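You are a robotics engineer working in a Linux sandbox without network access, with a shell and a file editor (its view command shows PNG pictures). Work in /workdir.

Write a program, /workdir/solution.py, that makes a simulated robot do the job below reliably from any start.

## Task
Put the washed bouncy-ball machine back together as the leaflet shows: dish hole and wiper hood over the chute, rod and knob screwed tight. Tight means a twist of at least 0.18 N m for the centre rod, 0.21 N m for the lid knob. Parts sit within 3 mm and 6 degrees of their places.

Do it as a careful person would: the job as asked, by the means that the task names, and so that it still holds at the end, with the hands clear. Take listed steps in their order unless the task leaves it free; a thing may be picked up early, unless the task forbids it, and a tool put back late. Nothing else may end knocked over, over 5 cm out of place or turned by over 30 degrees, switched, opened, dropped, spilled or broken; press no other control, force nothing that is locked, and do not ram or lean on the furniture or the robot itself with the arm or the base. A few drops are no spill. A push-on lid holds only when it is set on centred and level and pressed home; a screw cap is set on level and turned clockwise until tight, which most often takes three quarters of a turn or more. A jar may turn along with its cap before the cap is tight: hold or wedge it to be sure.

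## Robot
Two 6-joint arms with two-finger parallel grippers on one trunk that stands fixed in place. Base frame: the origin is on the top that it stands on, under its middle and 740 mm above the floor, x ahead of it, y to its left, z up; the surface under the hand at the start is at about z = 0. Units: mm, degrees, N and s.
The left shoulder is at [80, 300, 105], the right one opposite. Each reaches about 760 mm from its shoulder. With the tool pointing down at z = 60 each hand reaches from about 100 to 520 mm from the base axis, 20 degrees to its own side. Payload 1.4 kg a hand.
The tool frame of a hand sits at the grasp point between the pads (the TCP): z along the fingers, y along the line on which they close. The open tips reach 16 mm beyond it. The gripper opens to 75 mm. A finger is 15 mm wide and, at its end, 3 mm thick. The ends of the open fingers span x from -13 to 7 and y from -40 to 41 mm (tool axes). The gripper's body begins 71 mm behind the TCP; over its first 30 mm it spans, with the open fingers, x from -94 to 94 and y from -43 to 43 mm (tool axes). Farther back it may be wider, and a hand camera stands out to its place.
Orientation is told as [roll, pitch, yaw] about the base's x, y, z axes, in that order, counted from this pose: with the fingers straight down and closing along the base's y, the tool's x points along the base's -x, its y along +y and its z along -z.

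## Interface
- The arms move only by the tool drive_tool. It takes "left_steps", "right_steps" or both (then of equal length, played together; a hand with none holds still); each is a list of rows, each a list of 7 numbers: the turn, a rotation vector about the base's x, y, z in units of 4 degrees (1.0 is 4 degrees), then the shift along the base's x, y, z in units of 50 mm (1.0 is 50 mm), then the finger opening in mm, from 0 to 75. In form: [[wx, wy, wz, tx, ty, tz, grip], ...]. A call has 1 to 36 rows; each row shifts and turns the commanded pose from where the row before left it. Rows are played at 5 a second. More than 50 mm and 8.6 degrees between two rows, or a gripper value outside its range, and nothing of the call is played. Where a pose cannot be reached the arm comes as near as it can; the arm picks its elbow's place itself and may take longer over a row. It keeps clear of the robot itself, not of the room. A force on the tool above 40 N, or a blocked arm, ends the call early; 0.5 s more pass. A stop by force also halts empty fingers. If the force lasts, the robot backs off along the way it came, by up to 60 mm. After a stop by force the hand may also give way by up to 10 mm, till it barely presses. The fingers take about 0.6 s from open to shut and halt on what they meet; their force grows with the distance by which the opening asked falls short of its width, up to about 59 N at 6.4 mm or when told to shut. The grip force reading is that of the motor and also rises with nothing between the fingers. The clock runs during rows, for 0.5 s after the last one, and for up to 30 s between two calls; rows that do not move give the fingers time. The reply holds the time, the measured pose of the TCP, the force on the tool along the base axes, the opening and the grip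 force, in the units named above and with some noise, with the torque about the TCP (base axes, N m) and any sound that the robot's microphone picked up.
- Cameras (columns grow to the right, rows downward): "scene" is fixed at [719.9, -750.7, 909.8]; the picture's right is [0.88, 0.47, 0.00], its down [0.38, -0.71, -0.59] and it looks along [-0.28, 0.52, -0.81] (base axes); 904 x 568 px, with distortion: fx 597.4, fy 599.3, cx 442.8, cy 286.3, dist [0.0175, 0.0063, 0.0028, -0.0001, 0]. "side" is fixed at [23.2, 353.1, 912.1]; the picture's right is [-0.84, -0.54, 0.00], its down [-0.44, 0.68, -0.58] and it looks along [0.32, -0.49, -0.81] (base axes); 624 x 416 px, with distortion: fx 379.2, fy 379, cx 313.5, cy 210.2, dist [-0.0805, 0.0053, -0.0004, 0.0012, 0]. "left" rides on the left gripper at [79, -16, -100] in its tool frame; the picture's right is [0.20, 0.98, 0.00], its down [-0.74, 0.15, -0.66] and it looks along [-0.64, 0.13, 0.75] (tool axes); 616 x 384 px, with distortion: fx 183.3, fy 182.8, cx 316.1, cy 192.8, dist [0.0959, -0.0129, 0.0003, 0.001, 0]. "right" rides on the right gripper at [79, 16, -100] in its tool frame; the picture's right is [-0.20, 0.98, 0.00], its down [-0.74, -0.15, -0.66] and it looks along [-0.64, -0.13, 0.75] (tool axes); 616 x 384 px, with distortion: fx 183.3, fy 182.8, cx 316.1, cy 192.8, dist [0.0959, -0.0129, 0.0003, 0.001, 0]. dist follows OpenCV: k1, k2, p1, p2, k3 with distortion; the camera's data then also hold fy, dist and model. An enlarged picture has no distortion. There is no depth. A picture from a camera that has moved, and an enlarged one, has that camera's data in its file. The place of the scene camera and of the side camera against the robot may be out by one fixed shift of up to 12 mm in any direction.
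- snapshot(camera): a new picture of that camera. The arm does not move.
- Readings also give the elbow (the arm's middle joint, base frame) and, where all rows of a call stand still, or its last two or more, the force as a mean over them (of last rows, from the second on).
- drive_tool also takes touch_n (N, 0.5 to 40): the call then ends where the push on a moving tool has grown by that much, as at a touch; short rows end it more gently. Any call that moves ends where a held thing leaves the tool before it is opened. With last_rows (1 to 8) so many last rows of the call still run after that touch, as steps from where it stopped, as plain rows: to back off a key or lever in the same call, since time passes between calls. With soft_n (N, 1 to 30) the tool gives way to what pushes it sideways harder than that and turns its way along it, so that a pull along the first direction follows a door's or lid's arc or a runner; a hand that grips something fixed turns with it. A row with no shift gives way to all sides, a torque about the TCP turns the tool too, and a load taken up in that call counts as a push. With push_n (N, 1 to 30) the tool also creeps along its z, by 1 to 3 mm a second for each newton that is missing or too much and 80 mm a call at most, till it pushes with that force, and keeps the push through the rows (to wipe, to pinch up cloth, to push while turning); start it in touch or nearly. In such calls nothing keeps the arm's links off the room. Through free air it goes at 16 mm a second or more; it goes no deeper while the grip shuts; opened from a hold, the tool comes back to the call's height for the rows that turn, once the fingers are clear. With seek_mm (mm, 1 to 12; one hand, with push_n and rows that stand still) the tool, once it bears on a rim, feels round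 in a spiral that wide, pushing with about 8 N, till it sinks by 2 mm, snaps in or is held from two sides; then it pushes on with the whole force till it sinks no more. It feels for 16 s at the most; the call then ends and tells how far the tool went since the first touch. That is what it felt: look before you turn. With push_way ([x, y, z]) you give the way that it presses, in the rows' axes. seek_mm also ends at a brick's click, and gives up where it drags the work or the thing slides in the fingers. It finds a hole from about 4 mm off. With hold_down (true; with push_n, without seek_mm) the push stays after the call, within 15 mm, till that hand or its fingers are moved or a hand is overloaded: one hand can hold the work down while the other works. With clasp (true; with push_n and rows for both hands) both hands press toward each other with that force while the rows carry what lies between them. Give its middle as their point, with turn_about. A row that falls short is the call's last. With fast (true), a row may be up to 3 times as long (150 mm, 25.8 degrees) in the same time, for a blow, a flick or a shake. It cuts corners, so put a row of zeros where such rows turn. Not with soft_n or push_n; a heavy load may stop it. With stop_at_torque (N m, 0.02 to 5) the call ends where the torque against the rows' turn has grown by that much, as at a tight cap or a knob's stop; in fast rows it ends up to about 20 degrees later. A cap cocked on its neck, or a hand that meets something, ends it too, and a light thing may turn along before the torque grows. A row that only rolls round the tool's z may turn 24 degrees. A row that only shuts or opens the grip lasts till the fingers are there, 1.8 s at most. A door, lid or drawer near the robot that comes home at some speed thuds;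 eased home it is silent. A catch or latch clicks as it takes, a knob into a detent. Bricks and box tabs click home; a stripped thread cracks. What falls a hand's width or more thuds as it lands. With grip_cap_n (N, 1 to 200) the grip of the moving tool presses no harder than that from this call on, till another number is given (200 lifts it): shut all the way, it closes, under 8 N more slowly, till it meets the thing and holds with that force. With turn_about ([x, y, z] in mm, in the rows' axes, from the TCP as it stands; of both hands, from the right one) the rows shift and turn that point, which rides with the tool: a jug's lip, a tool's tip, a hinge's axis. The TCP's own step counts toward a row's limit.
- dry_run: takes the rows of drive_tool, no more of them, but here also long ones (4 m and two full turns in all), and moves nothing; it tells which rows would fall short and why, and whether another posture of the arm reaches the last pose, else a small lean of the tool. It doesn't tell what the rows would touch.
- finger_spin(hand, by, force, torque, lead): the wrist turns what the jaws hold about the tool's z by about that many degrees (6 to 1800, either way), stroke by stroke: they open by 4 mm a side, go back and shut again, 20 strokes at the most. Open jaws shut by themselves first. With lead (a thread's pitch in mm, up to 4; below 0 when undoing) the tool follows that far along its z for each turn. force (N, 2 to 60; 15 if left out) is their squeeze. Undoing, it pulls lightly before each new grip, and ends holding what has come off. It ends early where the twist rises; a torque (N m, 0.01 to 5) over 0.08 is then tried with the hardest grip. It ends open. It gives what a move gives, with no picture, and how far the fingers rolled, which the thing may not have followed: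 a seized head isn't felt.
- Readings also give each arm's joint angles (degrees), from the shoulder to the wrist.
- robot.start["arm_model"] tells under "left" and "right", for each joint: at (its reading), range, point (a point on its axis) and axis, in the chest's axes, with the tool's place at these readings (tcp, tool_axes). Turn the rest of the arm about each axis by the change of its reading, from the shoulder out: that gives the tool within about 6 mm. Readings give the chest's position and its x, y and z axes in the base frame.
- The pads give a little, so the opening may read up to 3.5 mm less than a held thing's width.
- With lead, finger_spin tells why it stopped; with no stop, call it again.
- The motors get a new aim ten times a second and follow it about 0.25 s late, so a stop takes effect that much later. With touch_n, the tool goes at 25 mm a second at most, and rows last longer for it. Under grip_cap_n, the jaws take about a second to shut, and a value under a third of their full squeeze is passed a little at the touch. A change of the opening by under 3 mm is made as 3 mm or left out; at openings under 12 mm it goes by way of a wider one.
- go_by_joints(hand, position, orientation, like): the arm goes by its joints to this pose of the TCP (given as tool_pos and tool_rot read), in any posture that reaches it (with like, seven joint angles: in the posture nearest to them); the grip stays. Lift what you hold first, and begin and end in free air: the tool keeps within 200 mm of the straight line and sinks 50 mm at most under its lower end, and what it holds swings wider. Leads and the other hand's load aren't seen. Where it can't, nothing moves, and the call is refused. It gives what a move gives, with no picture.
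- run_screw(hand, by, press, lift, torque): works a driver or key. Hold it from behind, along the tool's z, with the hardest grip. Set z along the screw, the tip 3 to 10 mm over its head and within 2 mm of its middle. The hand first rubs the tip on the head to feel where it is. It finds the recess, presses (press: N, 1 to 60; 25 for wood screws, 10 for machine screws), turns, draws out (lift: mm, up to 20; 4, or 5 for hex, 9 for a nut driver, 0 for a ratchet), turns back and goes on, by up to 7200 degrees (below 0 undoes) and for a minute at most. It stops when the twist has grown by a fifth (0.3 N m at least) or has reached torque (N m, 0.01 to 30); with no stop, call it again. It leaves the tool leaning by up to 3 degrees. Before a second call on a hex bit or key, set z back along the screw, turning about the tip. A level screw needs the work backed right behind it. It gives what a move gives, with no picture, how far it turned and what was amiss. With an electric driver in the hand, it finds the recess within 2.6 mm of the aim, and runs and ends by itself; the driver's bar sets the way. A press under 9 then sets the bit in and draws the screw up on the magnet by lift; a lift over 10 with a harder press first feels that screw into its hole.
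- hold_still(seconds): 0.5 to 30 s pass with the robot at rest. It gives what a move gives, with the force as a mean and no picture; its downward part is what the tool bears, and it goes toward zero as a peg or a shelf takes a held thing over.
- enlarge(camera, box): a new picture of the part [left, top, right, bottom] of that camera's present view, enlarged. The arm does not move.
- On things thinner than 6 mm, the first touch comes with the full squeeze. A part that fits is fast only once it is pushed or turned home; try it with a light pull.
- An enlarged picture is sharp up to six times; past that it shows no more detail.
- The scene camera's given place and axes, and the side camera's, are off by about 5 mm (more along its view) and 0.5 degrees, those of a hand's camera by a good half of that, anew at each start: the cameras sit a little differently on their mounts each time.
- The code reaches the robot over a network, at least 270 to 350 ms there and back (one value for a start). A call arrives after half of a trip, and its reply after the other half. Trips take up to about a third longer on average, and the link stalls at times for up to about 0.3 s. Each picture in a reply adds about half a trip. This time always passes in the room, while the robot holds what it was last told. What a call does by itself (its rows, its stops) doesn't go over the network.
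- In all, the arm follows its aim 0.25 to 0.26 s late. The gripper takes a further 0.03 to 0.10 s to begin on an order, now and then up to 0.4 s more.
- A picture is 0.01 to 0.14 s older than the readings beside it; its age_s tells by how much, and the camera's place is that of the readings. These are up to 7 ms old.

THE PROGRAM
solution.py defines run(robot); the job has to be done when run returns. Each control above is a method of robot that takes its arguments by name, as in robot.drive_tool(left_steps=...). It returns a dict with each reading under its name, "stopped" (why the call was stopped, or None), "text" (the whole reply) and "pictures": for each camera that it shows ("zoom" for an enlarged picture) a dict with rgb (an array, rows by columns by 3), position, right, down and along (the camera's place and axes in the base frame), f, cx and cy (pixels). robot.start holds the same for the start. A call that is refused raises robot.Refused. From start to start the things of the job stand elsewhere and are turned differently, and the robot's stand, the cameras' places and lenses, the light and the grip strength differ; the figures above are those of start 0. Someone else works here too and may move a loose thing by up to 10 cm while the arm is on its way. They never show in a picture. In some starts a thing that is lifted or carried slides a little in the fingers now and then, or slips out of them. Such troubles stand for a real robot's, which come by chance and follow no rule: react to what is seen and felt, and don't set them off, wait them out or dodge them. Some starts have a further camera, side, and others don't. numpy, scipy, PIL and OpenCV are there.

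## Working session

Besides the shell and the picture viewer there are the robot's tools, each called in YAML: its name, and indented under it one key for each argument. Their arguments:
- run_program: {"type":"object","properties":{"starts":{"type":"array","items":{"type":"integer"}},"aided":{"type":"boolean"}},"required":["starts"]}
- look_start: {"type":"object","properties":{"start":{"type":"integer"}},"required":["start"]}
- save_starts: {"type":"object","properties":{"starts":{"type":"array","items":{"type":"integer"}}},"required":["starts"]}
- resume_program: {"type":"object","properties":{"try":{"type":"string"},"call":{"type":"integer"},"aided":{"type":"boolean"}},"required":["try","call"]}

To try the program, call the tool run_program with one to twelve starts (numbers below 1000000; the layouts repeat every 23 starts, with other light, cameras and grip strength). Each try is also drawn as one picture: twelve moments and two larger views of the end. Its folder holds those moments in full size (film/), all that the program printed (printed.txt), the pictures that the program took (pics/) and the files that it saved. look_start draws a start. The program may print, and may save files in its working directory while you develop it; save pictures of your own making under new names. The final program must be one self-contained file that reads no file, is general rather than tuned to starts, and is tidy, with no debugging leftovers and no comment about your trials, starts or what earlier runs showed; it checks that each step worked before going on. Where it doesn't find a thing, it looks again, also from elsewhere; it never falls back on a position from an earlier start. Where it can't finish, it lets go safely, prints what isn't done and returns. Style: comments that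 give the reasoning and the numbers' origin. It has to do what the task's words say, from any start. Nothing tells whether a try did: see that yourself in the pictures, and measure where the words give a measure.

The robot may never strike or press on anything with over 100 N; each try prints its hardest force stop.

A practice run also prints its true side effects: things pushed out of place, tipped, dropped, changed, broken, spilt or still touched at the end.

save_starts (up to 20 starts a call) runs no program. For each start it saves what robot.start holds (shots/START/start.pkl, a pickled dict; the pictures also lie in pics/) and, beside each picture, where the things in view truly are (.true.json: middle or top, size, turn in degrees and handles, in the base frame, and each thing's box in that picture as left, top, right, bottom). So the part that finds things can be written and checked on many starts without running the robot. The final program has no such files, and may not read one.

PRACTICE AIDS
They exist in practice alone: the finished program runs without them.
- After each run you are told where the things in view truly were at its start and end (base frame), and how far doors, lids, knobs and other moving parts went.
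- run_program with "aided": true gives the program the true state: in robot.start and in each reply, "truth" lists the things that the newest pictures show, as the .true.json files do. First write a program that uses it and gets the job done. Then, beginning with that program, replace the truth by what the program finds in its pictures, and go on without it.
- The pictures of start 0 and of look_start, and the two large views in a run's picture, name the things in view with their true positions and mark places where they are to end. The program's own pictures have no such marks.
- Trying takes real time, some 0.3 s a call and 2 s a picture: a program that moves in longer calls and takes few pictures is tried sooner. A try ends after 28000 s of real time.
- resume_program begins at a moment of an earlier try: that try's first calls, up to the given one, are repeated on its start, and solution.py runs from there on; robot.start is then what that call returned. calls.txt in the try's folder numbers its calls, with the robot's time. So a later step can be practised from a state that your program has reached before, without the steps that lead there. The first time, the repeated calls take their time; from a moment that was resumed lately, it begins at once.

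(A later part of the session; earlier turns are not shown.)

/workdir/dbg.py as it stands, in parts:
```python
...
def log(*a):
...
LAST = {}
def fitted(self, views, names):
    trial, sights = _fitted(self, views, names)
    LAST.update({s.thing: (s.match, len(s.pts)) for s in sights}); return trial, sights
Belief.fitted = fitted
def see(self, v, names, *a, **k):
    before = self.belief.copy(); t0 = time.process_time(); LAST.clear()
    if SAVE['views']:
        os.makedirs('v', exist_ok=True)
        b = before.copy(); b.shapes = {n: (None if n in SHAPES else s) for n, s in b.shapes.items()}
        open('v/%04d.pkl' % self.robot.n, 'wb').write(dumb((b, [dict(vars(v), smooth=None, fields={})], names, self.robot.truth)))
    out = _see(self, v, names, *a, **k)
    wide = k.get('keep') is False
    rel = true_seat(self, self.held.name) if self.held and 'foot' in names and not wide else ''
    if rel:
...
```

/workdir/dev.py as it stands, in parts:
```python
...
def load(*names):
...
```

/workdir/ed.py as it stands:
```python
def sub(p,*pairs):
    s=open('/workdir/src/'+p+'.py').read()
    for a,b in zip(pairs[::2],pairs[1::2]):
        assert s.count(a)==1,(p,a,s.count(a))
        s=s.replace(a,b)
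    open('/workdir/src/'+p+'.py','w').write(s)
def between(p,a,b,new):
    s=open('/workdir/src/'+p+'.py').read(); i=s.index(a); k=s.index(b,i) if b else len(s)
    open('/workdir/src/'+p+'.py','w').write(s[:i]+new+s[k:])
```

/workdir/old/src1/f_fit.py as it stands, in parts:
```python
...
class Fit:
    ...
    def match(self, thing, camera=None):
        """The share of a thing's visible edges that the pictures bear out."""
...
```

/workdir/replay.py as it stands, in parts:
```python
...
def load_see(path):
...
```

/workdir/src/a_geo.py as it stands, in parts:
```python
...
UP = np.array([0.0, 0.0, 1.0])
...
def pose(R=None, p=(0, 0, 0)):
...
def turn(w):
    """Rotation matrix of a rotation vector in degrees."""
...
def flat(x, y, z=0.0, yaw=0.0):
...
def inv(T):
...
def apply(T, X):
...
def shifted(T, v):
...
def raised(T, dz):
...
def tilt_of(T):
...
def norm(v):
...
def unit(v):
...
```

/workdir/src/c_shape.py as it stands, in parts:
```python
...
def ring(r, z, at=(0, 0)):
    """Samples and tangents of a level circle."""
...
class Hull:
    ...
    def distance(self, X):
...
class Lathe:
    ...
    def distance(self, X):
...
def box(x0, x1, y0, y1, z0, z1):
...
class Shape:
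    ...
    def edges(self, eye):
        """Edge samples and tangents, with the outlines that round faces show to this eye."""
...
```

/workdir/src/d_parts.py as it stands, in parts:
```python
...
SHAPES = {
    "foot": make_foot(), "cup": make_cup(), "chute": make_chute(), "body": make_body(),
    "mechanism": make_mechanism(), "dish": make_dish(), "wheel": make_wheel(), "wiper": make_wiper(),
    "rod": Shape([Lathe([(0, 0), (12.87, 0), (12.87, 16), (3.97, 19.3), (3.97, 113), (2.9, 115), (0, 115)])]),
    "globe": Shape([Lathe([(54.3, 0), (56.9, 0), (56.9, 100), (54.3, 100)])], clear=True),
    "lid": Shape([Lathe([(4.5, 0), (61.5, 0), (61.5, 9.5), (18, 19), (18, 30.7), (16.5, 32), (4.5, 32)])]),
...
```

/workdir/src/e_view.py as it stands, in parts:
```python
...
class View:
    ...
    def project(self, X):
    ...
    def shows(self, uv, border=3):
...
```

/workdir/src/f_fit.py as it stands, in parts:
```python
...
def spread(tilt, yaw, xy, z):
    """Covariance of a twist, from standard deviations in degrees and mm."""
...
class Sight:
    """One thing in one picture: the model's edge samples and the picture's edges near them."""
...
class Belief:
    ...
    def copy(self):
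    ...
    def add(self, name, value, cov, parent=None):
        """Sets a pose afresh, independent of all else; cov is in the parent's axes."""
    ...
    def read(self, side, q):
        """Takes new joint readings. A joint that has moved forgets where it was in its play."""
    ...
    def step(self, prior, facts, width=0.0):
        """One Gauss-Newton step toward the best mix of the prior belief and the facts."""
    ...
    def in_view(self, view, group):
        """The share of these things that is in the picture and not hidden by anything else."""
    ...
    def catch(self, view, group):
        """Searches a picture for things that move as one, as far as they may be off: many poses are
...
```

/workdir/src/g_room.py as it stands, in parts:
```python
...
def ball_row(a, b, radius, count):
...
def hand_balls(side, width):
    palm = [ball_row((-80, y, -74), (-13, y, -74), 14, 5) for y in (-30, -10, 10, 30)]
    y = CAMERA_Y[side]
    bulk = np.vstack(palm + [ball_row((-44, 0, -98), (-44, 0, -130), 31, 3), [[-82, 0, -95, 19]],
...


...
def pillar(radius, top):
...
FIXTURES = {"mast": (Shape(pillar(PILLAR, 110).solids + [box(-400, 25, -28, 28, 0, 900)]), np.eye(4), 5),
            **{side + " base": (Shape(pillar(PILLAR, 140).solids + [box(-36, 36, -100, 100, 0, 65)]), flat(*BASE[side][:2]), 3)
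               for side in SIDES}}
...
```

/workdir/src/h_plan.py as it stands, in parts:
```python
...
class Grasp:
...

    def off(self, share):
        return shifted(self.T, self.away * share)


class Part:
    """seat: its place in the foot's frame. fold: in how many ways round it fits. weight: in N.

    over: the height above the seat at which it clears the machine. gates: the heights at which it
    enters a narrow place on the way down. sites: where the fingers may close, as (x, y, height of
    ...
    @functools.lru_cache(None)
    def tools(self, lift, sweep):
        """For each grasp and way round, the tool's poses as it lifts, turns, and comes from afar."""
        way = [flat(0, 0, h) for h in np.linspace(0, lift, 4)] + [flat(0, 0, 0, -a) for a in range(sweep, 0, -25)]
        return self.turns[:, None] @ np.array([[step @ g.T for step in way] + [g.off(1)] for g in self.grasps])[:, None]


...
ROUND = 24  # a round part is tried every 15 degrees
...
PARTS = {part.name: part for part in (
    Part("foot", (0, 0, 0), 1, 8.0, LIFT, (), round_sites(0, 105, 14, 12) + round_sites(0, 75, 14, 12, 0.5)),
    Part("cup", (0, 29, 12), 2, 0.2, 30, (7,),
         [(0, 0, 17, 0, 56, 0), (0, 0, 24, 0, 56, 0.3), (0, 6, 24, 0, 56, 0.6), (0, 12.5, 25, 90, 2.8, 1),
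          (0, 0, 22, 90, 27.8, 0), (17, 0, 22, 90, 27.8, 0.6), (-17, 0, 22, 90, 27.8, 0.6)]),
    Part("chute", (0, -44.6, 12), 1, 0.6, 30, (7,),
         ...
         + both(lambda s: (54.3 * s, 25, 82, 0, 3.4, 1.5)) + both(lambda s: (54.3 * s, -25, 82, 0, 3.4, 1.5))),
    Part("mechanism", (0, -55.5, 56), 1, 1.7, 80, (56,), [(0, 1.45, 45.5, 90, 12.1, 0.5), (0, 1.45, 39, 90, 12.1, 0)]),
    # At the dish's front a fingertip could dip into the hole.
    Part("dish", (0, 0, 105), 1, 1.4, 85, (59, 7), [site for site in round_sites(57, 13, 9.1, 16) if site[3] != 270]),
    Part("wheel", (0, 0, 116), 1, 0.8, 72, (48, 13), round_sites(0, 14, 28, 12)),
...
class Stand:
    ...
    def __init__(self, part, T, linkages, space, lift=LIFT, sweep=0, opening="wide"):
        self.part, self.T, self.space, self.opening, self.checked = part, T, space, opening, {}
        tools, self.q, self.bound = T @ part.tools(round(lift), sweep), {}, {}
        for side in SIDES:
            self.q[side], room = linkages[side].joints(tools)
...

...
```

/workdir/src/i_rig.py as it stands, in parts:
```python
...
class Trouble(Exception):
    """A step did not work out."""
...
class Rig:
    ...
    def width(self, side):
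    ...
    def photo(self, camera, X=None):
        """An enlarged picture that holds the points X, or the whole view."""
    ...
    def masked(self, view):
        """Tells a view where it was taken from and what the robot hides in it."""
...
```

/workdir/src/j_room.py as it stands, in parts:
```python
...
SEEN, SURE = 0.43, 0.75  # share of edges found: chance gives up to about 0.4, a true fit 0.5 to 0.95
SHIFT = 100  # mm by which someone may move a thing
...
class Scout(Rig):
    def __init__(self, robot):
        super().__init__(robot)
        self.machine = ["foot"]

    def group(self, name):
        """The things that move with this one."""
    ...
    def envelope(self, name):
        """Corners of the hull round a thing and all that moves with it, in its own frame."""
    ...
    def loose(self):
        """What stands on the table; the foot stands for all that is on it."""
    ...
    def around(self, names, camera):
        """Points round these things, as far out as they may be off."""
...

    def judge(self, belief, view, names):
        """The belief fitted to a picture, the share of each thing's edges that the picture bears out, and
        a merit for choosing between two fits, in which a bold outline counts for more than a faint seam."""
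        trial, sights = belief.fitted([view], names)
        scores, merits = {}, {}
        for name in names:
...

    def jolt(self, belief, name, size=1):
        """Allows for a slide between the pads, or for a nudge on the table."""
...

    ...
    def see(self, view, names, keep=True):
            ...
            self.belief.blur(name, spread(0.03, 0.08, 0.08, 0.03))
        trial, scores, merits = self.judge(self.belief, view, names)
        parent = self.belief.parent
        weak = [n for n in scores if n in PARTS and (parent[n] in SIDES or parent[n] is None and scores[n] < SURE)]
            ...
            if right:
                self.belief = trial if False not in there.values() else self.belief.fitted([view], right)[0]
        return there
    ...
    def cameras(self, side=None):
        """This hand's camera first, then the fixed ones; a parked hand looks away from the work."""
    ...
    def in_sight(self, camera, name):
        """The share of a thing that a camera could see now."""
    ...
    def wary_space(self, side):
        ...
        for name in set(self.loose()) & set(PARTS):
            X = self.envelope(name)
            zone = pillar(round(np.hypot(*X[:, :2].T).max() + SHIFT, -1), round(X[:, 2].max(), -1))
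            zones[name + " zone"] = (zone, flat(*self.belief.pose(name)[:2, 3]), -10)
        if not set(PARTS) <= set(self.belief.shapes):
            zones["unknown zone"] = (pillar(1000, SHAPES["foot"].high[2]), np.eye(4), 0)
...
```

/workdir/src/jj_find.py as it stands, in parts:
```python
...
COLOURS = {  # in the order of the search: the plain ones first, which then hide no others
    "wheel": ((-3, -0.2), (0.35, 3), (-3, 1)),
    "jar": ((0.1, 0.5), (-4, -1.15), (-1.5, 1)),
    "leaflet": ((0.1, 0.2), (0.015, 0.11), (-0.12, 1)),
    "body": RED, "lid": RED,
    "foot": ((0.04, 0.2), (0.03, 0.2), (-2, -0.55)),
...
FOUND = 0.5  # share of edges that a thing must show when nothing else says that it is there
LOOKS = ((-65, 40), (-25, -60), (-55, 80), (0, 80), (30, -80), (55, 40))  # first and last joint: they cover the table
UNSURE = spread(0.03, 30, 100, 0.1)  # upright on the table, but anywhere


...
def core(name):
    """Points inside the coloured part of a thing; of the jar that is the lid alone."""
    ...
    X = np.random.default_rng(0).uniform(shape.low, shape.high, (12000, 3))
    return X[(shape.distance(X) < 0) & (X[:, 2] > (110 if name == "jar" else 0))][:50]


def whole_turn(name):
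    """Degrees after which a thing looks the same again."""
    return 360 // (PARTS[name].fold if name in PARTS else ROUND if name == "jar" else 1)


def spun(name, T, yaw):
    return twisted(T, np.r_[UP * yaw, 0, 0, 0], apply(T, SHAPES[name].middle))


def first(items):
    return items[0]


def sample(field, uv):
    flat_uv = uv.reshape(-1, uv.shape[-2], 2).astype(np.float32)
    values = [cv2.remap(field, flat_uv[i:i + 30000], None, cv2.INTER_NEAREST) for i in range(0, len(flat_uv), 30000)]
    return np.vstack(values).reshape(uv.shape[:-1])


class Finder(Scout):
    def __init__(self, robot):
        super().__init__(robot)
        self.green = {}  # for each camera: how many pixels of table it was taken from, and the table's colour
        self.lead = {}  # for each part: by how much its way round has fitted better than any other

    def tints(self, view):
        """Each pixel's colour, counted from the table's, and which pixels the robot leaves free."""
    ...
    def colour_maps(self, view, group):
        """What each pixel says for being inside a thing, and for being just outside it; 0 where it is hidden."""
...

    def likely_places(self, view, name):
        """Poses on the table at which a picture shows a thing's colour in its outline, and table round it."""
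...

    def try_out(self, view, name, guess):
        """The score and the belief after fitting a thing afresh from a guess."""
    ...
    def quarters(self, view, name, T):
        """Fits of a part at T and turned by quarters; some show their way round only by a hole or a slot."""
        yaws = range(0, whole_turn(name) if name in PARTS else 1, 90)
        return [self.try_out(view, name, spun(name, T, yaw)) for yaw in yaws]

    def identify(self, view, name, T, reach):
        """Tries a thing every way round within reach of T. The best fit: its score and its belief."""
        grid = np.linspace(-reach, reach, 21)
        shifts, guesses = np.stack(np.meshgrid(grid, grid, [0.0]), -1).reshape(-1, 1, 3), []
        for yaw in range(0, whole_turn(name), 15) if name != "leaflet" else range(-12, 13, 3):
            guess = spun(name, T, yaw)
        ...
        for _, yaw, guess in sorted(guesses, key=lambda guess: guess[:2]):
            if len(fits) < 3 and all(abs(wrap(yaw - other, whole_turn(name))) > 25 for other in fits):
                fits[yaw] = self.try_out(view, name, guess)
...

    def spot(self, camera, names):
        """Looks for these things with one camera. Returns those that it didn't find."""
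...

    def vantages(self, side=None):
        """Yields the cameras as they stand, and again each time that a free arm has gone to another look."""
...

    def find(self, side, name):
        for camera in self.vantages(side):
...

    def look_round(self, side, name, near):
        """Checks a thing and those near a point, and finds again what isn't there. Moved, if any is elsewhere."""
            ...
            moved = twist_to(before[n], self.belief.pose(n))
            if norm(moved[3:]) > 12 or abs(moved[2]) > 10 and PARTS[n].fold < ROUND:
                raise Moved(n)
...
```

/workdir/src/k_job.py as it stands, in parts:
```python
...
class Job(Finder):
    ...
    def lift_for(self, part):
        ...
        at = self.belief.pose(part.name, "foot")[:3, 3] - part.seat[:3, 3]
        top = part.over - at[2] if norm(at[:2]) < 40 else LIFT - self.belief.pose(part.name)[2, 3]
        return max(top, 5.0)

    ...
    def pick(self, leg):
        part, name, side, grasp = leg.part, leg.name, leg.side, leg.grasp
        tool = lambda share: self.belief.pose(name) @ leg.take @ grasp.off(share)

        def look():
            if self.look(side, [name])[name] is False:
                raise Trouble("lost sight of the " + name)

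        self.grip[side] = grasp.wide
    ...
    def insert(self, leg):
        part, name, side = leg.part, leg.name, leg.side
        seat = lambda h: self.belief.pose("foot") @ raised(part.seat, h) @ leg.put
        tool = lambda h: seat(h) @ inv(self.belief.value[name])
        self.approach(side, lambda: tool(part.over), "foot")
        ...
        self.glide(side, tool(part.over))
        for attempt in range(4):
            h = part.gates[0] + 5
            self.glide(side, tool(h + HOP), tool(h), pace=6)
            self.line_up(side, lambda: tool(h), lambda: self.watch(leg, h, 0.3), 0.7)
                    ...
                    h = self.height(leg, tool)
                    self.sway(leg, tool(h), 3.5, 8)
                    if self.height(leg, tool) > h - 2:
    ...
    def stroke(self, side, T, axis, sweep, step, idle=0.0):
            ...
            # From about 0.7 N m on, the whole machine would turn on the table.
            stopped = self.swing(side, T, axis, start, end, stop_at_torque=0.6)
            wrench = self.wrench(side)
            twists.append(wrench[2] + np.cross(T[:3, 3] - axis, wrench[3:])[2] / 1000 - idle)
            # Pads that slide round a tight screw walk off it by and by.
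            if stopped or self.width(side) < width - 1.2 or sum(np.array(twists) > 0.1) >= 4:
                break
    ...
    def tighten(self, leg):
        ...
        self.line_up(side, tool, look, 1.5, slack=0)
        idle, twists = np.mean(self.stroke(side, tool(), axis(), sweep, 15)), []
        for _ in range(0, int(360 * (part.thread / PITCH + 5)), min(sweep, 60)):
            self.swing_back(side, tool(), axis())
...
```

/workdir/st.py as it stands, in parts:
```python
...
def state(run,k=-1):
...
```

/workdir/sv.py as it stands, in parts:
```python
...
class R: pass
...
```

```bash
cd /workdir; cat > /tmp/e.py <<'E'
exec(open('ed.py').read())
sub('g_room','''    palm = [ball_row((-80, y, -74), (-13, y, -74), 14, 5) for y in (-30, -10, 10, 30)]
''','''    palm = [ball_row((-80, y, -74), (-2, y, -74), 14, 6) for y in (-30, -10, 10, 30)] + [ball_row((-3, -30, -90), (-3, 30, -90), 14, 4)]
''')
sub('f_fit','''    def fitted(self, views, names):
        """The belief after pulling these things onto the pictures' edges, and the sights that did it."""
        trial, hints, groups = self.copy(), [], {}
        for name in names:
            groups.setdefault("foot" if self.parent[name] == "foot" else name, []).append(name)
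        for view in views:
            for group in groups.values():
                hint = trial.catch(view, group)
                if hint is not None:
                    hints.append(hint)
                    trial.step(self, hints)
        sights = [Sight(view, name) for view in views for name in names]
''','''    def fitted(self, view, names, wide=True):
        """The belief after pulling these things onto a picture's edges, and the sights that did it."""
        trial, hints, groups = self.copy(), [], {}
        for name in names if wide else []:
            groups.setdefault("foot" if self.parent[name] == "foot" else name, []).append(name)
        for group in groups.values():
            hint = trial.catch(view, group)
            if hint is not None:
                hints.append(hint)
                trial.step(self, hints)
        sights = [Sight(view, name) for name in names]
''')
sub('j_room','''    def judge(self, belief, view, names):''','''    def judge(self, belief, view, names, wide=True):''',
'belief.fitted([view], names)\n','belief.fitted(view, names, wide)\n',
'''    def jolt(self, belief''','''    def refit(self, view, names):
        """The wide search may be drawn to a shadow, so after a poor fit things are also fitted from where they are."""
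        wide = self.judge(self.belief, view, names)
        if min(wide[1].values(), default=1) > SURE:
            return wide
        near = self.judge(self.belief, view, names, wide=False)
        return near if sum(near[2].get(n, 0) - merit for n, merit in wide[2].items()) > 0.05 else wide

    def jolt(self, belief''',
'''        trial, scores, merits = self.judge(self.belief, view, names)
        parent''','''        trial, scores, merits = self.refit(view, names)
        parent''',
'self.belief.fitted([view], right)[0]','self.refit(view, right)[0]')
sub('k_job','''            stopped = self.swing(side, T, axis, start, end, stop_at_torque=0.6)
''','''            stopped = self.swing(side, T, axis, start, end, stop_at_torque=0.6)
            if stopped:
                # After a stop the arm has let up, so the reading tells nothing.
                return twists + [0.6] * 4 * ("torque" in stopped)
''','''            if stopped or self.width(side) < width''','''            if self.width(side) < width''',
'''        idle, twists = np.mean(self.stroke(side, tool(), axis(), sweep, 15)), []
''','''        idle, twists = np.mean(self.stroke(side, tool(), axis(), sweep, 15) or 0), []
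        if abs(idle) > 0.2:
            raise Trouble("the open %s hand can't turn freely round the %s" % (side, name))
''')
E
python3 - < /tmp/e.py; grep -n "fitted(" *.py src/* | grep -v "^solution\|^old" | cut -c1-140
sed -i 's/def fitted(self, views, names):/def fitted(self, view, names, wide=True):/; s/trial, sights = _fitted(self, views, names)/trial, sights = _fitted(self, view, names, wide)/' dbg.py
cat > /tmp/t.py <<'E'
exec(open('st.py').read())
import re
for run in sorted(glob.glob('runs/026_start*')):
    L=open(run+'/log.txt').read().split('\n'); out=[]; j=state(run[5:],0); name=None
    for i,l in enumerate(L):
        if l.startswith('>> pick'): name=l.split()[-1]; cnt=0; k=i
        elif name and l.startswith(' see') and ' driv ' in L[i-1] and 'eye' not in l:
            cnt+=1
            if cnt==2 and whole_turn(name)>90 and name!='foot':
                b,views,names,_=load_see(run+'/v/%04d.pkl'%int(re.match(r' see #(\d+)',l)[1]))
                if names==[name]:
                    j.belief=b; j.machine=['foot']; j.see(views[0],names)
                    f=[s for s,_ in j.quarters(views[0],name,j.belief.pose(name))]; out.append('%s %.2f/%+.2f'%(name[:4],f[0],f[0]-max(f[1:])))
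                name=None
    print(run[-3:],*out,flush=True)
E
python3 - < /tmp/t.py
```

```text
armdata.py:19:        t,s=b.fitted([v],use); good=[x.thing for x in s if x.match>.6 and len(x.pts)>60]
armdata.py:21:        t,s=b.fitted([v],good)
dbg.py:42:def fitted(self, views, names):
dbg.py:43:    trial, sights = _fitted(self, views, names)
src/f_fit.py:229:    def fitted(self, view, names, wide=True):
src/j_room.py:51:        trial, sights = belief.fitted(view, names, wide)
115 cup 0.96/+0.79 chut 0.86/+0.30 body 0.82/+0.08 body 0.85/+0.20 mech 0.73/+0.30 mech 0.68/+0.30 dish 0.74/+0.03 dish 0.78/+0.02 whee 0.95/+0.10 wipe 0.89/+0.43
116 cup 0.91/+0.72 chut 0.87/+0.36 body 0.83/+0.11 mech 0.72/+0.32 dish 0.80/+0.04 whee 0.94/+0.07 wipe 0.91/+0.27
117 cup 0.84/+0.58 cup 0.86/+0.75
118 cup 0.89/+0.72 chut 0.86/+0.27 chut 0.84/+0.49 body 0.84/+0.09 mech 0.66/+0.25 mech 0.73/+0.41 dish 0.78/+0.06 whee 0.94/+0.07 wipe 0.82/+0.34 wipe 0.79/+0.39
119 cup 0.91/+0.62 chut 0.84/+0.35 body 0.93/+0.18 body 0.85/+0.21 mech 0.66/+0.27 dish 0.84/+0.04 whee 0.94/+0.08 wipe 0.89/+0.31
120 cup 0.86/+0.60 chut 0.76/+0.25 body 0.82/+0.05 mech 0.68/+0.30 dish 0.72/+0.02 whee 0.92/+0.08 wipe 0.78/+0.35
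121 cup 0.95/+0.76 chut 0.87/+0.37 body 0.95/+0.22 body 0.86/+0.18
122 cup 0.92/+0.79 chut 0.92/+0.36 body 0.92/+0.22 body 0.84/+0.13 mech 0.73/+0.26 mech 0.72/+0.34 dish 0.85/+0.03 whee 0.94/+0.10 wipe 0.88/+0.35
123 cup 0.91/+0.71 chut 0.80/+0.30 chut 0.82/+0.31 body 0.92/+0.18 body 0.84/+0.11 mech 0.68/+0.28 mech 0.76/+0.37 dish 0.80/+0.04 whee 0.93/+0.06 wipe 0.92/+0.34
124 cup 0.92/+0.81 chut 0.87/+0.34 chut 0.91/+0.39 body 0.87/+0.19 mech 0.71/+0.33 mech 0.74/+0.30 dish 0.82/+0.04 whee 0.94/+0.09 wipe 0.84/+0.36 wipe 0.82/+0.41
125 cup 0.96/+0.77 chut 0.89/+0.44 body 0.82/+0.03 mech 0.72/+0.28 mech 0.63/+0.23 dish 0.80/+0.03 whee 0.94/+0.08 whee 0.95/+0.09 wipe 0.93/+0.35
126 cup 0.90/+0.65 chut 0.91/+0.37 body 0.88/+0.17 body 0.90/+0.25 mech 0.76/+0.39 mech 0.75/+0.33 dish 0.84/+0.02 whee 0.94/+0.09 wipe 0.89/+0.36 wipe 0.84/+0.37
```

```bash
cd /workdir; cat > /tmp/e.py <<'E'
exec(open('ed.py').read())
# ---- planner
sub('h_plan','''    def off(self, share):
        return shifted(self.T, self.away * share)
''','''    def off(self, share):
        return shifted(self.T, self.away * share)


def headroom(T):
    """Beside a part that lies on its side, the hand would come along the table; so it starts that much higher."""
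    return 25 * (1 - T[2, 2])
''',
'''    def tools(self, lift, sweep):
        """For each grasp and way round, the tool's poses as it lifts, turns, and comes from afar."""
        way = [flat(0, 0, h) for h in np.linspace(0, lift, 4)] + [flat(0, 0, 0, -a) for a in range(sweep, 0, -25)]
''','''    def tools(self, sweep):
        """For each grasp and way round, the tool's poses: four for lifting, then as it turns and comes from afar."""
        way = [flat(0, 0, 0, -a) for a in (0, 0, 0, 0, *range(sweep, 0, -25))]
''','''T @ part.tools(round(lift), sweep), {}, {}
''','''T @ part.tools(sweep), {}, {}
        tools[:, :, [0, 1, 2, 3, -1], 2, 3] += [*np.linspace(0, lift, 4), headroom(T)]
''','''    Part("mechanism", (0, -55.5, 56), 1, 1.7, 80, (56,), [(0, 1.45, 45.5, 90, 12.1, 0.5), (0, 1.45, 39, 90, 12.1, 0)]),
''','''    Part("mechanism", (0, -55.5, 56), 1, 1.7, 80, (56,),
         [(0, 1.45, 45.5, 90, 12.1, 0.5), (0, 1.45, 39, 90, 12.1, 0), (0, 1.45, 24, 0, 62, 2)]),
''')
sub('k_job','''LIFT - self.belief.pose(part.name)[2, 3]
        return max(top, 5.0)''','''LIFT - apply(self.belief.pose(part.name), part.shape.corners)[:, 2].min()
        return max(top, 5.0)''',
'''        tool = lambda share: self.belief.pose(name) @ leg.take @ grasp.off(share)

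        def look():
            if self.look(side, [name])[name] is False:
                raise Trouble("lost sight of the " + name)
''','''        tool = lambda share: raised(self.belief.pose(name) @ leg.take @ grasp.off(share), share * headroom(self.belief.pose(name)))

        def look():
            view = self.photo(side, self.around([name], side))
            if self.see(view, [name])[name] is False or self.misjudged(view, name):
                raise Trouble("the %s doesn't stand as it seemed to" % name)
''',
'''        seat = lambda h: self.belief.pose("foot") @ raised(part.seat, h) @ leg.put
''','''        aside = np.zeros(3)
        seat = lambda h: self.belief.pose("foot") @ shifted(part.seat, aside + UP * h) @ leg.put
''','''        for attempt in range(4):
            h = part.gates[0] + 5
''','''        # The look may be a millimetre out each time, so further attempts aim a little to each side.
        for aside[:2] in (0, 0), (0, 0), (1.3, 0), (0, 1.3), (-1.3, 0), (0, -1.3):
            h = part.gates[0] + 5
''','self.sway(leg, tool(h), 3.5, 8)','self.sway(leg, tool(h), 4.5, 7)')
sub('j_room','''            X = self.envelope(name)
            zone = pillar(round(np.hypot(*X[:, :2].T).max() + SHIFT, -1), round(X[:, 2].max(), -1))
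            zones[name + " zone"] = (zone, flat(*self.belief.pose(name)[:2, 3]), -10)
''','''            T = flat(*self.belief.pose(name)[:2, 3])
            X = apply(inv(T) @ self.belief.pose(name), self.envelope(name))
            zones[name + " zone"] = (pillar(round(np.hypot(*X[:, :2].T).max() + SHIFT, -1), round(X[:, 2].max(), -1)), T, -10)
''','''        self.machine = ["foot"]
''','''        self.machine = ["foot"]
        self.table = box(0, 800, -700, 700, -100, 100)  # till the things on it are known
''')
# ---- finder
sub('jj_find','''UNSURE = spread(0.03, 30, 100, 0.1)  # upright on the table, but anywhere
''','''UNSURE = spread(0.03, 30, 100, 0.1)  # upright on the table, but anywhere
''','''(110 if name == "jar" else 0))][:50]


def whole_turn(name):
    """Degrees after which a thing looks the same again."""
    return 360 // (PARTS[name].fold if name in PARTS else ROUND if name == "jar" else 1)
''','''(110 if name == "jar" else 0))]


@functools.lru_cache(None)
def stances(name):
    """How a part may stand after a fall: upright, or on a side of its hull that has its weight over it."""
    part, centre, downs = PARTS[name], core(name).mean(0), []
    planes = ConvexHull(part.shape.corners).equations
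    for down, depth in zip(planes[:, :3], planes @ [*centre, 1]):
        if name != "foot" and abs(down[2]) < 0.75 and (planes @ [*centre - depth * down, 1] < 0.01).all():
            down = np.array([np.hypot(*down[:2]), 0, down[2]]) if part.fold == ROUND else down
            if all((part.turns[:, :3, :3] @ down @ other).max() < 0.98 for other in downs):
                downs.append(down)
    turns = [turn(unit(np.cross(UP, down)) * np.degrees(np.arccos(-down[2]))) for down in downs]
    return [np.eye(4)] + [pose(R, -R @ part.shape.middle * [1, 1, 0] - UP * (part.shape.corners @ R[2]).min()) for R in turns]


def middle_of(name, T):
    return apply(T, SHAPES[name].middle) * [1, 1, 0]


def lies(T):
    return tilt_of(T) > 20


def whole_turn(name, T):
    """Degrees after which a thing that stands like this looks the same again."""
    return 360 if lies(T) else 360 // (PARTS[name].fold if name in PARTS else ROUND if name == "jar" else 1)
''','''np.r_[UP * yaw, 0, 0, 0], apply(T, SHAPES[name].middle))''','''np.r_[UP * yaw, 0, 0, 0], middle_of(name, T))''',
'''        self.lead = {}  # for each part: by how much its way round has fitted better than any other
''','''        self.lead = {}  # for each part: by how much its way round has fitted better than any other
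        self.upset = set()  # the parts that have been lost, and so may have fallen over
''')
between('jj_find','    def likely_places','    def try_out','''    def likely_places(self, view, name, stance=np.eye(4)):
        """(score, pose) of places on the table where a picture shows a thing's colour in its outline, and table round it."""
        group = self.group(name)
        inside, outside = self.colour_maps(view, group)
        inner = np.vstack([apply(self.belief.pose(n, name) if n != name else stance, core(n)[:50]) for n in group])[::len(group)]
        corners = apply(stance, self.envelope(name))
        corners = corners[::len(corners) // 48 + 1]
        step = np.clip(np.ptp(corners[:, :2], axis=0).max() / 12, 4, 20)
        P = np.stack(np.meshgrid(np.arange(-100, 900, step), np.arange(-800, 800, step), [0.0]), -1).reshape(-1, 3)
        P = P[self.table.distance(P) < SHIFT + 20]
        for shape, T, _ in FIXTURES.values():
            P = P[shape.distance(P - T[:3, 3] + 10 * UP) > -5]
        P = P[(sample(inside, view.project(P[:, None] + inner[:12] * [0.3, 0.3, 1])[0]) > 0).mean(1) > 0.15, None]
        if len(P) == 0:
            return []
        ways, scores = unit(ring(4, 0)[0][:, :2]), []
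        yaws = range(0, whole_turn(name, stance), 30 if step < 20 else 15)
        for yaw in yaws:
            uv, depth = view.project(P + apply(flat(0, 0, 0, yaw), corners))
            rim = np.take_along_axis(uv, np.einsum("nik,jk->nji", uv, ways).argmax(-1)[..., None], 1)
            rim += ways * (2 + 1.2 * step * view.f / depth.mean(1))[:, None, None]
            rim = np.concatenate([rim, (rim + np.roll(rim, 1, 1)) / 2], 1)
            within = sample(inside, view.project(P + apply(flat(0, 0, 0, yaw), inner))[0])
            beside = sample(outside, rim).mean(1)
            # The leaflet faces the robot; other tables have leaflets too, but they are not green.
            facing = unit(P[:, 0]) @ flat(0, 0, 0, yaw)[:3, 1] > 0.3 if name == "leaflet" else True
            scores.append((within.mean(1) + beside) * (beside > 0.05) * facing)
        scores, places = np.array(scores), []
        while scores.max() > 0.3 and len(places) < 3:
            k, i = np.unravel_index(scores.argmax(), scores.shape)
            places.append((scores[k, i], flat(*P[i, 0], yaws[k]) @ stance))
            scores[:, np.linalg.norm(P[:, 0] - P[i, 0], axis=1) < 30 + 6 * step] = 0
        return places

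    def placed(self, name, T):
        belief = self.belief.copy()
        belief.add(name, T, UNSURE + spread(1.5, 0, 0, 1) * lies(T))
        belief.shapes[name] = SHAPES[name]
        return belief

''')
sub('jj_find','whole_turn(name) if name in PARTS else 1, 90)','whole_turn(name, T) if name in PARTS else 1, 90)',
'''    def identify(self, view, name, T, reach):
        """Tries a thing every way round within reach of T. The best fit: its score and its belief."""
''','''    def identify(self, view, name, T):
        """Tries a thing every way round near T. The best fit: its score and its belief."""
        reach = 12 + 0.15 * SHAPES[name].radius
''','range(0, whole_turn(name), 15) if','range(0, whole_turn(name, T), 15) if','yaw - other, whole_turn(name)))','yaw - other, whole_turn(name, T)))')
between('jj_find','    def spot(self','    def vantages','''    def every_stance(self, view, name, middle):
        return [self.identify(view, name, shifted(T, middle - middle_of(name, T))) for T in stances(name)]

    def overview(self, camera, missing):
        """A camera's whole view. The things that are known tell how it truly stands; the plainest go first."""
        whole = self.photo(camera)
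        known = sorted(set(self.loose()) - set(missing), key=lambda n: (
            -self.belief.in_view(whole, [n]) * min(SHAPES[n].radius, 70) * (n in PARTS and n != "globe"), n))
        self.see(whole, [n for name in known for n in self.group(name)])
        return whole

    def close_up(self, camera, name, *poses):
        """A picture that holds a thing in any of these poses, and if it is turned round or a little off."""
        middle, X = middle_of(name, poses[0]), np.vstack([apply(T, self.envelope(name)) for T in poses])
        rim = middle + ring(np.hypot(*(X - middle)[:, :2].T).max() + 12 + 0.15 * SHAPES[name].radius, 0)[0]
        return self.photo(camera, np.vstack([rim, rim + UP * X[:, 2].max()]))

    def spot(self, camera, names):
        """Looks for these things with one camera. Returns those that it didn't find."""
        whole, missing = self.overview(camera, names), list(names)
        for name in names:
            for _, T in self.likely_places(self.masked(whole), name) if name in missing else []:
                view = self.close_up(camera, name, T)
                # Parts of one colour are told apart by their edges.
                score, belief, best = max(((*self.identify(self.masked(view), n, T), n)
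                                           for n in missing if COLOURS[n] == COLOURS[name]), key=first)
                if score > FOUND + 0.18 * (best == "leaflet"):  # its long edges fit even when it is slid along them
                    self.belief, self.lead[best] = belief, 0.0
                    missing.remove(best)
                if name not in missing:
                    break
        return missing

''')
between('jj_find','    def find(self','    def look_round','''    def seek(self, camera, name, hints):
        """The best fit of a lost part in one camera, where its colour shows or at the points hinted at."""
        whole, tried, fits = self.masked(self.overview(camera, [name])), [], [(0, None)]
        places = sorted((place for T in stances(name) for place in self.likely_places(whole, name, T)), key=first, reverse=True)
        middles = [middle_of(name, T) for _, T in places]
        for middle in middles[:1] + [X for X in hints if whole.shows(whole.project(X + 20 * UP)[0])] + middles[1:]:
            if len(tried) < 4 and max(fits, key=first)[0] < SURE and all(norm(middle - X) > 15 for X in tried):
                tried.append(middle)
                view = self.close_up(camera, name, *(shifted(T, middle - middle_of(name, T)) for T in stances(name)))
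                fits += self.every_stance(view, name, middle)
        return max(fits, key=first)

    def find(self, side, name):
        """Looks till the evidence for one place is enough: one good fit, two fair ones, or one where the part was last."""
        clues = [(0.15 * (name in self.belief.shapes), middle_of(name, self.belief.pose(name)))]
        self.upset.add(name)
        for camera in self.vantages(side):
            score, belief = self.seek(camera, name, [X for _, X in clues])
            if score > FOUND:
                clues.append((score - SEEN, middle_of(name, belief.pose(name))))
                if sum(weight for weight, X in clues if norm(X - clues[-1][1]) < 20) > 0.22:
                    self.belief, self.lead[name] = belief, 0.0
                    return
        raise Trouble("can't find the " + name)

    def confirm(self, side, name):
        """Is the thing where it is thought to be? Asks one camera after the other."""
        group = self.group(name)
        for camera in self.cameras(side):
            if self.in_sight(camera, name) > 0.35:
                view = self.photo(camera, self.around(group, camera))
                there = self.see(view, group)[group[0]]
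                if there:
                    self.misjudged(view, name)
                if there is not None:
                    return there
        return None

    def misjudged(self, view, name):
        """Keeps count of how much better a part fits as it is than another way round. If it doesn't, turns it and tells."""
        T = self.belief.pose(name)
        if self.lead.get(name, 1) > 0.1 or len(self.group(name)) > 1:
            return False
        fits = self.quarters(view, name, T)
        if name in self.upset:
            fits += [fit for fit in self.every_stance(view, name, middle_of(name, T))
                     if fit[0] and (PARTS[name].turns[:, :3, :3] @ fit[1].pose(name)[2, :3] @ T[2, :3]).max() < 0.98]
        score, belief = max(fits[1:], key=first, default=(0, None))
        self.lead[name] += fits[0][0] - score
        if self.lead[name] > -0.005:
            return False
        self.belief, self.lead[name] = belief, -self.lead[name]
        return True

''')
sub('jj_find','''if norm(moved[3:]) > 12 or abs(moved[2]) > 10 and PARTS[n].fold < ROUND:''','''if norm(moved[3:]) > 12 or norm(moved[:2 + (whole_turn(n, before[n]) > 15)]) > 10:''')
E
python3 - < /tmp/e.py; cat > /tmp/t.py <<'E'
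exec(open('st.py').read())
for n in PARTS:
    print(n, core(n).mean(0), [(-T[2,:3]).round(2).tolist() for T in stances(n)[1:]])
E
python3 - < /tmp/t.py; cat pt.py | head -30; cat findtest.py sv.py
```

```text
foot [ 0.  -5.4 11.6] []
cup [ 0.2 -0.2 14.9] [[1.0, -0.0, -0.0], [-0.0, -1.0, -0.0]]
chute [ 0.1  5.3 10. ] [[-0.0, 1.0, -0.0], [-1.0, -0.0, -0.0], [1.0, -0.0, -0.0], [-0.0, -1.0, -0.0]]
body [ 1.5  4.7 51.1] [[1.0, -0.0, -0.0], [-0.0, -1.0, -0.0], [-0.0, 1.0, -0.0], [-1.0, -0.0, -0.0]]
mechanism [ 0.2  3.5 26.1] [[-0.0, 1.0, -0.0], [-0.0, -0.85, -0.52], [1.0, -0.0, -0.0], [0.9, 0.44, 0.0], [-0.77, -0.64, 0.0], [-0.9, 0.44, 0.0], [-1.0, -0.0, -0.0], [0.77, -0.64, 0.0], [0.0, -0.86, 0.52], [-0.0, -1.0, -0.0]]
dish [ 0.4  0.6 10.2] [[-0.0, 1.0, 0.02], [-1.0, -0.0, 0.02], [1.0, -0.0, 0.02], [0.0, -1.0, 0.02]]
wheel [-0.2  0.3  6.6] [[-0.1, -1.0, -0.0], [-0.63, -0.77, -0.0], [0.63, -0.77, -0.0], [0.29, -0.96, 0.0], [-0.77, 0.63, 0.0], [-1.0, 0.1, -0.0], [1.0, 0.1, -0.0], [0.77, 0.63, -0.0], [0.47, 0.88, 0.0], [0.88, -0.47, -0.0], [-0.88, -0.47, 0.0], [-0.47, 0.88, 0.0], [0.1, 1.0, -0.0]]
wiper [ 0.5 -7.9 13.3] [[0.97, 0.23, 0.13], [-0.97, 0.23, 0.13], [-0.83, 0.28, -0.48], [-0.44, -0.89, -0.1], [0.44, -0.89, -0.1], [-0.0, 1.0, -0.0], [-0.0, -1.0, -0.0]]
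rod [ 0.1  0.  27.9] [[1.0, -0.0, 0.09]]
globe [ 2.6  1.3 48.3] [[1.0, -0.0, -0.0]]
lid [-0.2  0.5  8.4] [[1.0, -0.0, -0.0]]
knob [-0.   0.1 10.3] [[1.0, -0.0, -0.0], [0.73, -0.0, -0.69]]
import dev,pickle,json,glob,time,os
exec(dev.load(*'abcdefghijklmnop')); exec(open('truthinit.py').read())
np.set_printoptions(precision=1,suppress=True,linewidth=200)
class R: pass
def job_at(S,name=None):
    r=R(); r.start=pickle.load(open(f'shots/{S}/start.pkl','rb'))
    tr={t['name']:t for f in glob.glob(f'shots/{S}/pics/*.true.json') for t in json.load(open(f))['things']}
    j=Job(r); init_truth(j,tr.values())
    for n,p in list(PARTS.items())[1:]:
        if n==name or name is None: break
        j.belief.add(n,p.seat,spread(1,1,1,1),'foot'); j.machine.append(n)
    return j
def desc(g): return '(%.0f,%.0f,z%g b%.0f l%d)'%(*(g.T[:2,3]+9*g.T[:2,2]),g.low,np.degrees(np.arctan2(g.T[1,1],g.T[0,1])),g.lean)
def why(j,st,side,g,k):
    sp=st.space(side,getattr(st.part.grasps[g],st.opening)); q=st.q[side][g,k]; full=sp.things; out={}
    sp.things={}; out['self/table']=sp.gap(q).min()
    for n in full:
        sp.things={n:full[n]}; d=sp.gap(q).min()
        if d<out['self/table']: out[n]=d
    sp.things=full
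    return {n:round(d) for n,d in out.items() if d<=2}
def show(S,name,which='both'):
    j=job_at(S,name); p=PARTS[name]; th=j.things([name]); print('==',S,name,j.belief.pose(name)[:2,3],round(yaw_of(j.belief.pose(name))),'foot',j.belief.pose('foot')[:2,3],round(yaw_of(j.belief.pose('foot'))),'spots',len(j.free_spots(p,th)))
    for lab,st in (('here',j.stand(p,j.belief.pose(name),th)),('seat',j.seat_stand(p,j.belief.pose('foot'),th))):
        if which not in('both',lab): continue
        ok=[(round(c,1),s[0]+desc(p.grasps[g])) for s,cs in st.costs().items() for g,c in enumerate(cs) if np.isfinite(c)]
        print(lab,len(ok),*[o[1] for o in sorted(ok)[:9]])
        if not ok:
            bad=[(s[0]+desc(p.grasps[g]),why(j,st,s,g,k)) for s in SIDES for g,k in zip(*np.nonzero(np.isfinite(st.bound[s])))]
            for b in sorted(bad,key=lambda b:-min(b[1].values()))[:5]: print('    ',*b)
exec(open('sv.py').read())
def err(j,n,T=None):
    t=j.robot.truth.get(n)
    if t is None: return 0,0
    A=truth_pose(t); T=j.belief.pose(n) if T is None else T
    return norm((apply(T,SHAPES[n].middle)-apply(A,SHAPES[n].middle))[:2]), abs(wrap(yaw_of(T)-yaw_of(A),whole_turn(n)))*(whole_turn(n)>15)
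def told(j,camera,name,T,fits,best,view):
    e=err(j,best,fits[best][1].pose(best)) if fits[best][1] else (0,0)
    bad=e[0]>(25 if camera not in SIDES else 45) or e[1]>10
    ROWS.append((S,camera,name,best,j.cs,{n:f[0] for n,f in fits.items()},e,[f[0] for f in j.fits]))
    if (bad and fits[best][0]>FOUND-.05) or (not bad and fits[best][0]<FOUND) or os.environ.get('V'):
        print('  ',S,camera,name,'seed err %.0f'%err(j,name,T)[0],round(j.cs,2),{n:round(f[0],2) for n,f in fits.items()},'err %.0f/%.0f'%e,'BAD' if bad else 'low',np.round([f[0] for f in j.fits],2))
        if fits[best][1]: cv2.imwrite('/tmp/f/%d_%s%d_%s.jpg'%(S,camera,j.robot.k[camera],best),overlay(view,[fits[best][1]],[best]))
Finder.told=told; ROWS=[]; os.makedirs('/tmp/f',exist_ok=True)
for S in eval(os.environ['S']):
    t0=time.time(); r=Offline(S); j=Finder(r); missing=list(COLOURS); line=''
    for c,k in eval(os.environ.get('C',"[('scene',0),('left',2),('right',2),('left',1),('right',1),('right',0),('left',0)]")):
        r.at(j,c,k); missing=j.spot(c,missing); line+=' %s%d:%d'%(c[0],k,len(missing))
        if not missing: break
    print(S,line,missing,'pics',r.n,'cpu %.0f'%(time.time()-t0),{n:'%.0f/%.0f'%err(j,n) for n in j.loose() if err(j,n)[0]>27 or err(j,n)[1]>4},flush=True)
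pickle.dump(ROWS,open('/tmp/rows_%d.pkl'%ROWS[0][0],'wb'))
"""Offline access to the saved survey pictures."""
exec(open('/workdir/replay.py').read())
def survey_path(S): return 'runs/0%d_start%d/survey.pkl'%(18 if S<35 else 22,S)
def load_survey(S):
    data,truth=pickle.load(open(survey_path(S),'rb'))
    return [(c,box,dict(p,rgb=cv2.imdecode(p['rgb'],1)),r) for c,box,p,r in data],truth
class R: pass
def rig_for(data, cls=None):
    c,box,p,r=data[0]
    R.start=dict(r,pictures={})
    for c,box,p,r in data:
        if c not in R.start['pictures']: R.start['pictures'][c]=p
    j=(cls or Scout)(R)
    for c,box,p,r in data:
        if c in SIDES and box[0]==0 and box[2]>600: j.belief.add(c+' eye',inv(tool_of(c,r))@View(c,p).told,spread(.2,.2,3.2,3.2),c)
    return j
class Offline:
    """Answers enlarge from the saved tiles. at(cam, k) chooses the k-th saved pose of a hand."""
    def __init__(s,S):
        s.data,s.truth=load_survey(S); s.sets={}; s.n=0
        for c,b,p,r in s.data:
            if b[0]==0 and b[1]==0 and b[2]>=p['rgb'].shape[1]-1: s.sets.setdefault(c,[]).append((r,[]))
            s.sets[c][-1][1].append((b,p))
        s.k={c:0 for c in s.sets}
        s.start=dict(s.data[0][3],pictures={c:v[0][1][0][1] for c,v in s.sets.items()})
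    def at(s,j,c,k):
        s.k[c]=k; r,t=s.sets[c][k]; j.take(r)
        if c in SIDES and not j.mounts[c]: j.belief.add(c+' eye',inv(tool_of(c,r))@View(c,t[0][1]).told,spread(.2,.2,3.2,3.2),c)
    def enlarge(s,camera,box):
        s.n+=1; tiles=s.sets[camera][s.k[camera]][1]; W=tiles[0][1]; h,w=W['rgb'].shape[:2]; z=w/(box[2]-box[0])
        out=dict(W,f=W['f']*z,cx=(W['cx']-box[0])*z,cy=(W['cy']-box[1])*z)
        if z<1.05: return {'pictures':{'zoom':W}}
        K=lambda p:np.array([[p['f'],0,p['cx']],[0,p['f'],p['cy']],[0,0,1.]]); Rm=lambda p:np.c_[p['right'],p['down'],p['along']]
        im=None
        for b,p in tiles:
            H=K(p)@Rm(p).T@Rm(out)@np.linalg.inv(K(out)); src=p['rgb'] if z>2.2 or im is None else cv2.GaussianBlur(p['rgb'],(0,0),.35*3/z)
            a=cv2.warpPerspective(src,H,(w,h),flags=cv2.INTER_LINEAR|cv2.WARP_INVERSE_MAP,borderMode=cv2.BORDER_REPLICATE)
            if im is None: im=a; continue
            m=cv2.warpPerspective(np.ones(p['rgb'].shape[:2],np.uint8),H,(w,h),flags=cv2.INTER_NEAREST|cv2.WARP_INVERSE_MAP)>0
            im[m]=a[m]
        return {'pictures':{'zoom':dict(out,rgb=im)}}
```

```bash
cd /workdir; cat > /tmp/e.py <<'E'
exec(open('ed.py').read())
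between('jj_find','@functools.lru_cache(None)\ndef stances','def middle_of','''@functools.lru_cache(None)
def stances(name):
    """The ways in which a part may stand after a fall: upright, or on one of its broad sides."""
    turns = [turn(unit(np.cross(UP, down)) * np.degrees(np.arccos(-down[2]))) for down in SIDE_FACES.get(name, ())]
    return [np.eye(4)] + [pose(R, -R @ SHAPES[name].middle * [1, 1, 0] - UP * (SHAPES[name].corners @ R[2]).min()) for R in turns]


''')
sub('jj_find','''UNSURE = spread(0.03, 30, 100, 0.1)  # upright on the table, but anywhere
''','''UNSURE = spread(0.03, 30, 100, 0.1)  # upright on the table, but anywhere
SIDE_FACES = {  # normals of those faces of a part's hull on which it can lie firmly; the flat parts have none
    "cup": [(0, 1, 0), (1, 0, 0)], "chute": [(1, 0, 0), (-1, 0, 0), (0, 1, 0)],
    "body": [(1, 0, 0), (-1, 0, 0), (0, 1, 0), (0, -1, 0)], "mechanism": [(0, 1, 0), (0, -0.85, -0.52), (0, -0.85, 0.52)],
    "wiper": [(0.97, 0.23, 0.13), (-0.97, 0.23, 0.13)], "rod": [(1, 0, 0.08)], "globe": [(1, 0, 0)], "knob": [(1, 0, 0)],
}
''','(110 if name == "jar" else 0))]\n','(110 if name == "jar" else 0))][:50]\n','core(n)[:50]','core(n)')
E
python3 - < /tmp/e.py; cat > /tmp/t.py <<'E'
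exec(open('st.py').read())
for run,n in (('025_start95','mechanism'),('025_start93','body')):
    fs=sorted(glob.glob('runs/%s/v/*.pkl'%run)); t=pickle.load(open(fs[-1],'rb'))[3][n]; print({k:t[k] for k in t if k not in('box',)})
E
python3 - < /tmp/t.py; grep -A14 "held thing left" runs/025_start95/log.txt | grep -E "see|spot" | cut -c1-120 | head -5; ls runs/025_start95/film | tr '\n' ' '; cat prog_x.py | head -40
```

```text
{'name': 'coin mechanism', 'centre': [203.0, 285.0, 19.0], 'size': [62.0, 40.0, 54.0], 'yaw': -21.0, 'tilt': 57, 'foot_top_z': [-12.0, 50.0], 'n': 707}
{'name': 'machine body', 'centre': [556.0, 31.0, 58.0], 'size': [112.0, 112.0, 100.0], 'yaw': 29.0, 'tilt': 88, 'foot_top_z': [0.0, 115.0], 'n': 512}
 see #581 left 1.6s wipe 0.75/471 err[ 6.3 -7.4 -0.3] yaw-0.1 tilt0.1/0.0; rod 0.84/112; whee 0.90/280; foot 0.75/243; b
>> spot #580-584 left 5s missing ['mech'] | found 
 see #585 scene 1.1s lid 0.83/615 err[ 4.4 -4.9 -0.1] yaw-4.7 tilt0.0/0.0; wipe 0.78/441; whee 0.79/386; knob 0.63/159; 
>> spot #584-588 scene 5s missing ['mech'] | found 
 see #589 side 0.7s lid 0.89/567 err[ 4.6 -5.3 -0.1] yaw-5.0 tilt0.0/0.0; rod 0.85/254; wipe 0.70/451; dish 0.75/225; kn
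00_0s.png 01_36s.png 02_94s.png 03_180s.png 04_263s.png 05_382s.png 06_599s.png 07_822s.png 08_1023s.png 09_1204s.png 10_1486s.png 11_1676s.png def run(robot):
    job = load_state(robot, '/workdir/runs/023_start74/state_0859.pkl'); self = job
    SAVE['pics'] = True
    part = PARTS['knob']; leg = job.plan_screw(part); name, side, grasp = 'knob', leg.side, leg.grasp
    print(side, grasp.lean, leg.sweep)
    off = [0, 0]
    axis = lambda: self.belief.pose(name)[:3, 3]
    tool = lambda share=0: raised(pose(self.belief.pose("foot")[:3, :3], axis()) @ leg.take @ grasp.off(share) @ pose(p=(0, 0, off[0])), off[1])
    def look():
        self.belief.blur("foot", spread(0.02, 0.5, 0.3, 0.02))
        self.look(side, self.machine, axis() + 70 * np.vstack([np.eye(3), -np.eye(3)]))
    def yaw():
        self.photo(side); t = self.robot.truth; return t['knob']['yaw'], t['rod']['yaw'], t['foot']['yaw']
    ang = lambda: -yaw_of(self.belief.pose(side) @ inv(tool()))
    def home(a=0):
        self.set_grip(side, grasp.wide)
        at = lambda b, h: raised(twisted(tool(), np.r_[-b * UP, 0, 0, 0], axis()), h)
        s = ang()
        self.move(side, [self.joints(side, np.array([at(s + (a - s) * t, 7 * min(1, 3 * t)) for t in ease(int(abs(s - a) / 4) + 3)])), self.joints(side, np.array([at(a, 7 * (1 - t)) for t in ease(5)]))])
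        look()
        miss = twist_to(self.belief.pose(side), at(a, 0))
        if norm(miss[3:]) > 1.5:
            self.glide(side, at(a, 7), at(a, 0), pace=4); miss = twist_to(self.belief.pose(side), at(a, 0))
        log('RES   miss', miss[3:])
    def steps(a, b, n, label, **k):
        out = ''
        for s, e in zip(np.linspace(a, b, n + 1), np.linspace(a, b, n + 1)[1:]):
            st = self.swing(side, tool(), axis(), s, e, **k)
            out += ' %.2f%s@%.0f' % (self.wrench(side)[2], 'S' if st else '', ang())
            if st: break
        log('RES', label, out, 'w', self.width(side), 'grip', self.reply[side + '_grasp_force'], yaw())
    try:
        self.grip[side] = grasp.wide
        self.approach(side, lambda: tool(1), 'foot')
        self.line_up(side, lambda: tool(1), look, 2.0)
        self.glide(side, tool(), pace=5); home()
        for th in (0.1, 0.15, 0.2):
            steps(0, 60, 1, 'air %.2f' % th, stop_at_torque=th); home()
        steps(0, 90, 6, 'air'); home()
        for th in (0.2, 0.25, 0.3, 0.35, 0.4, 0.5):
```

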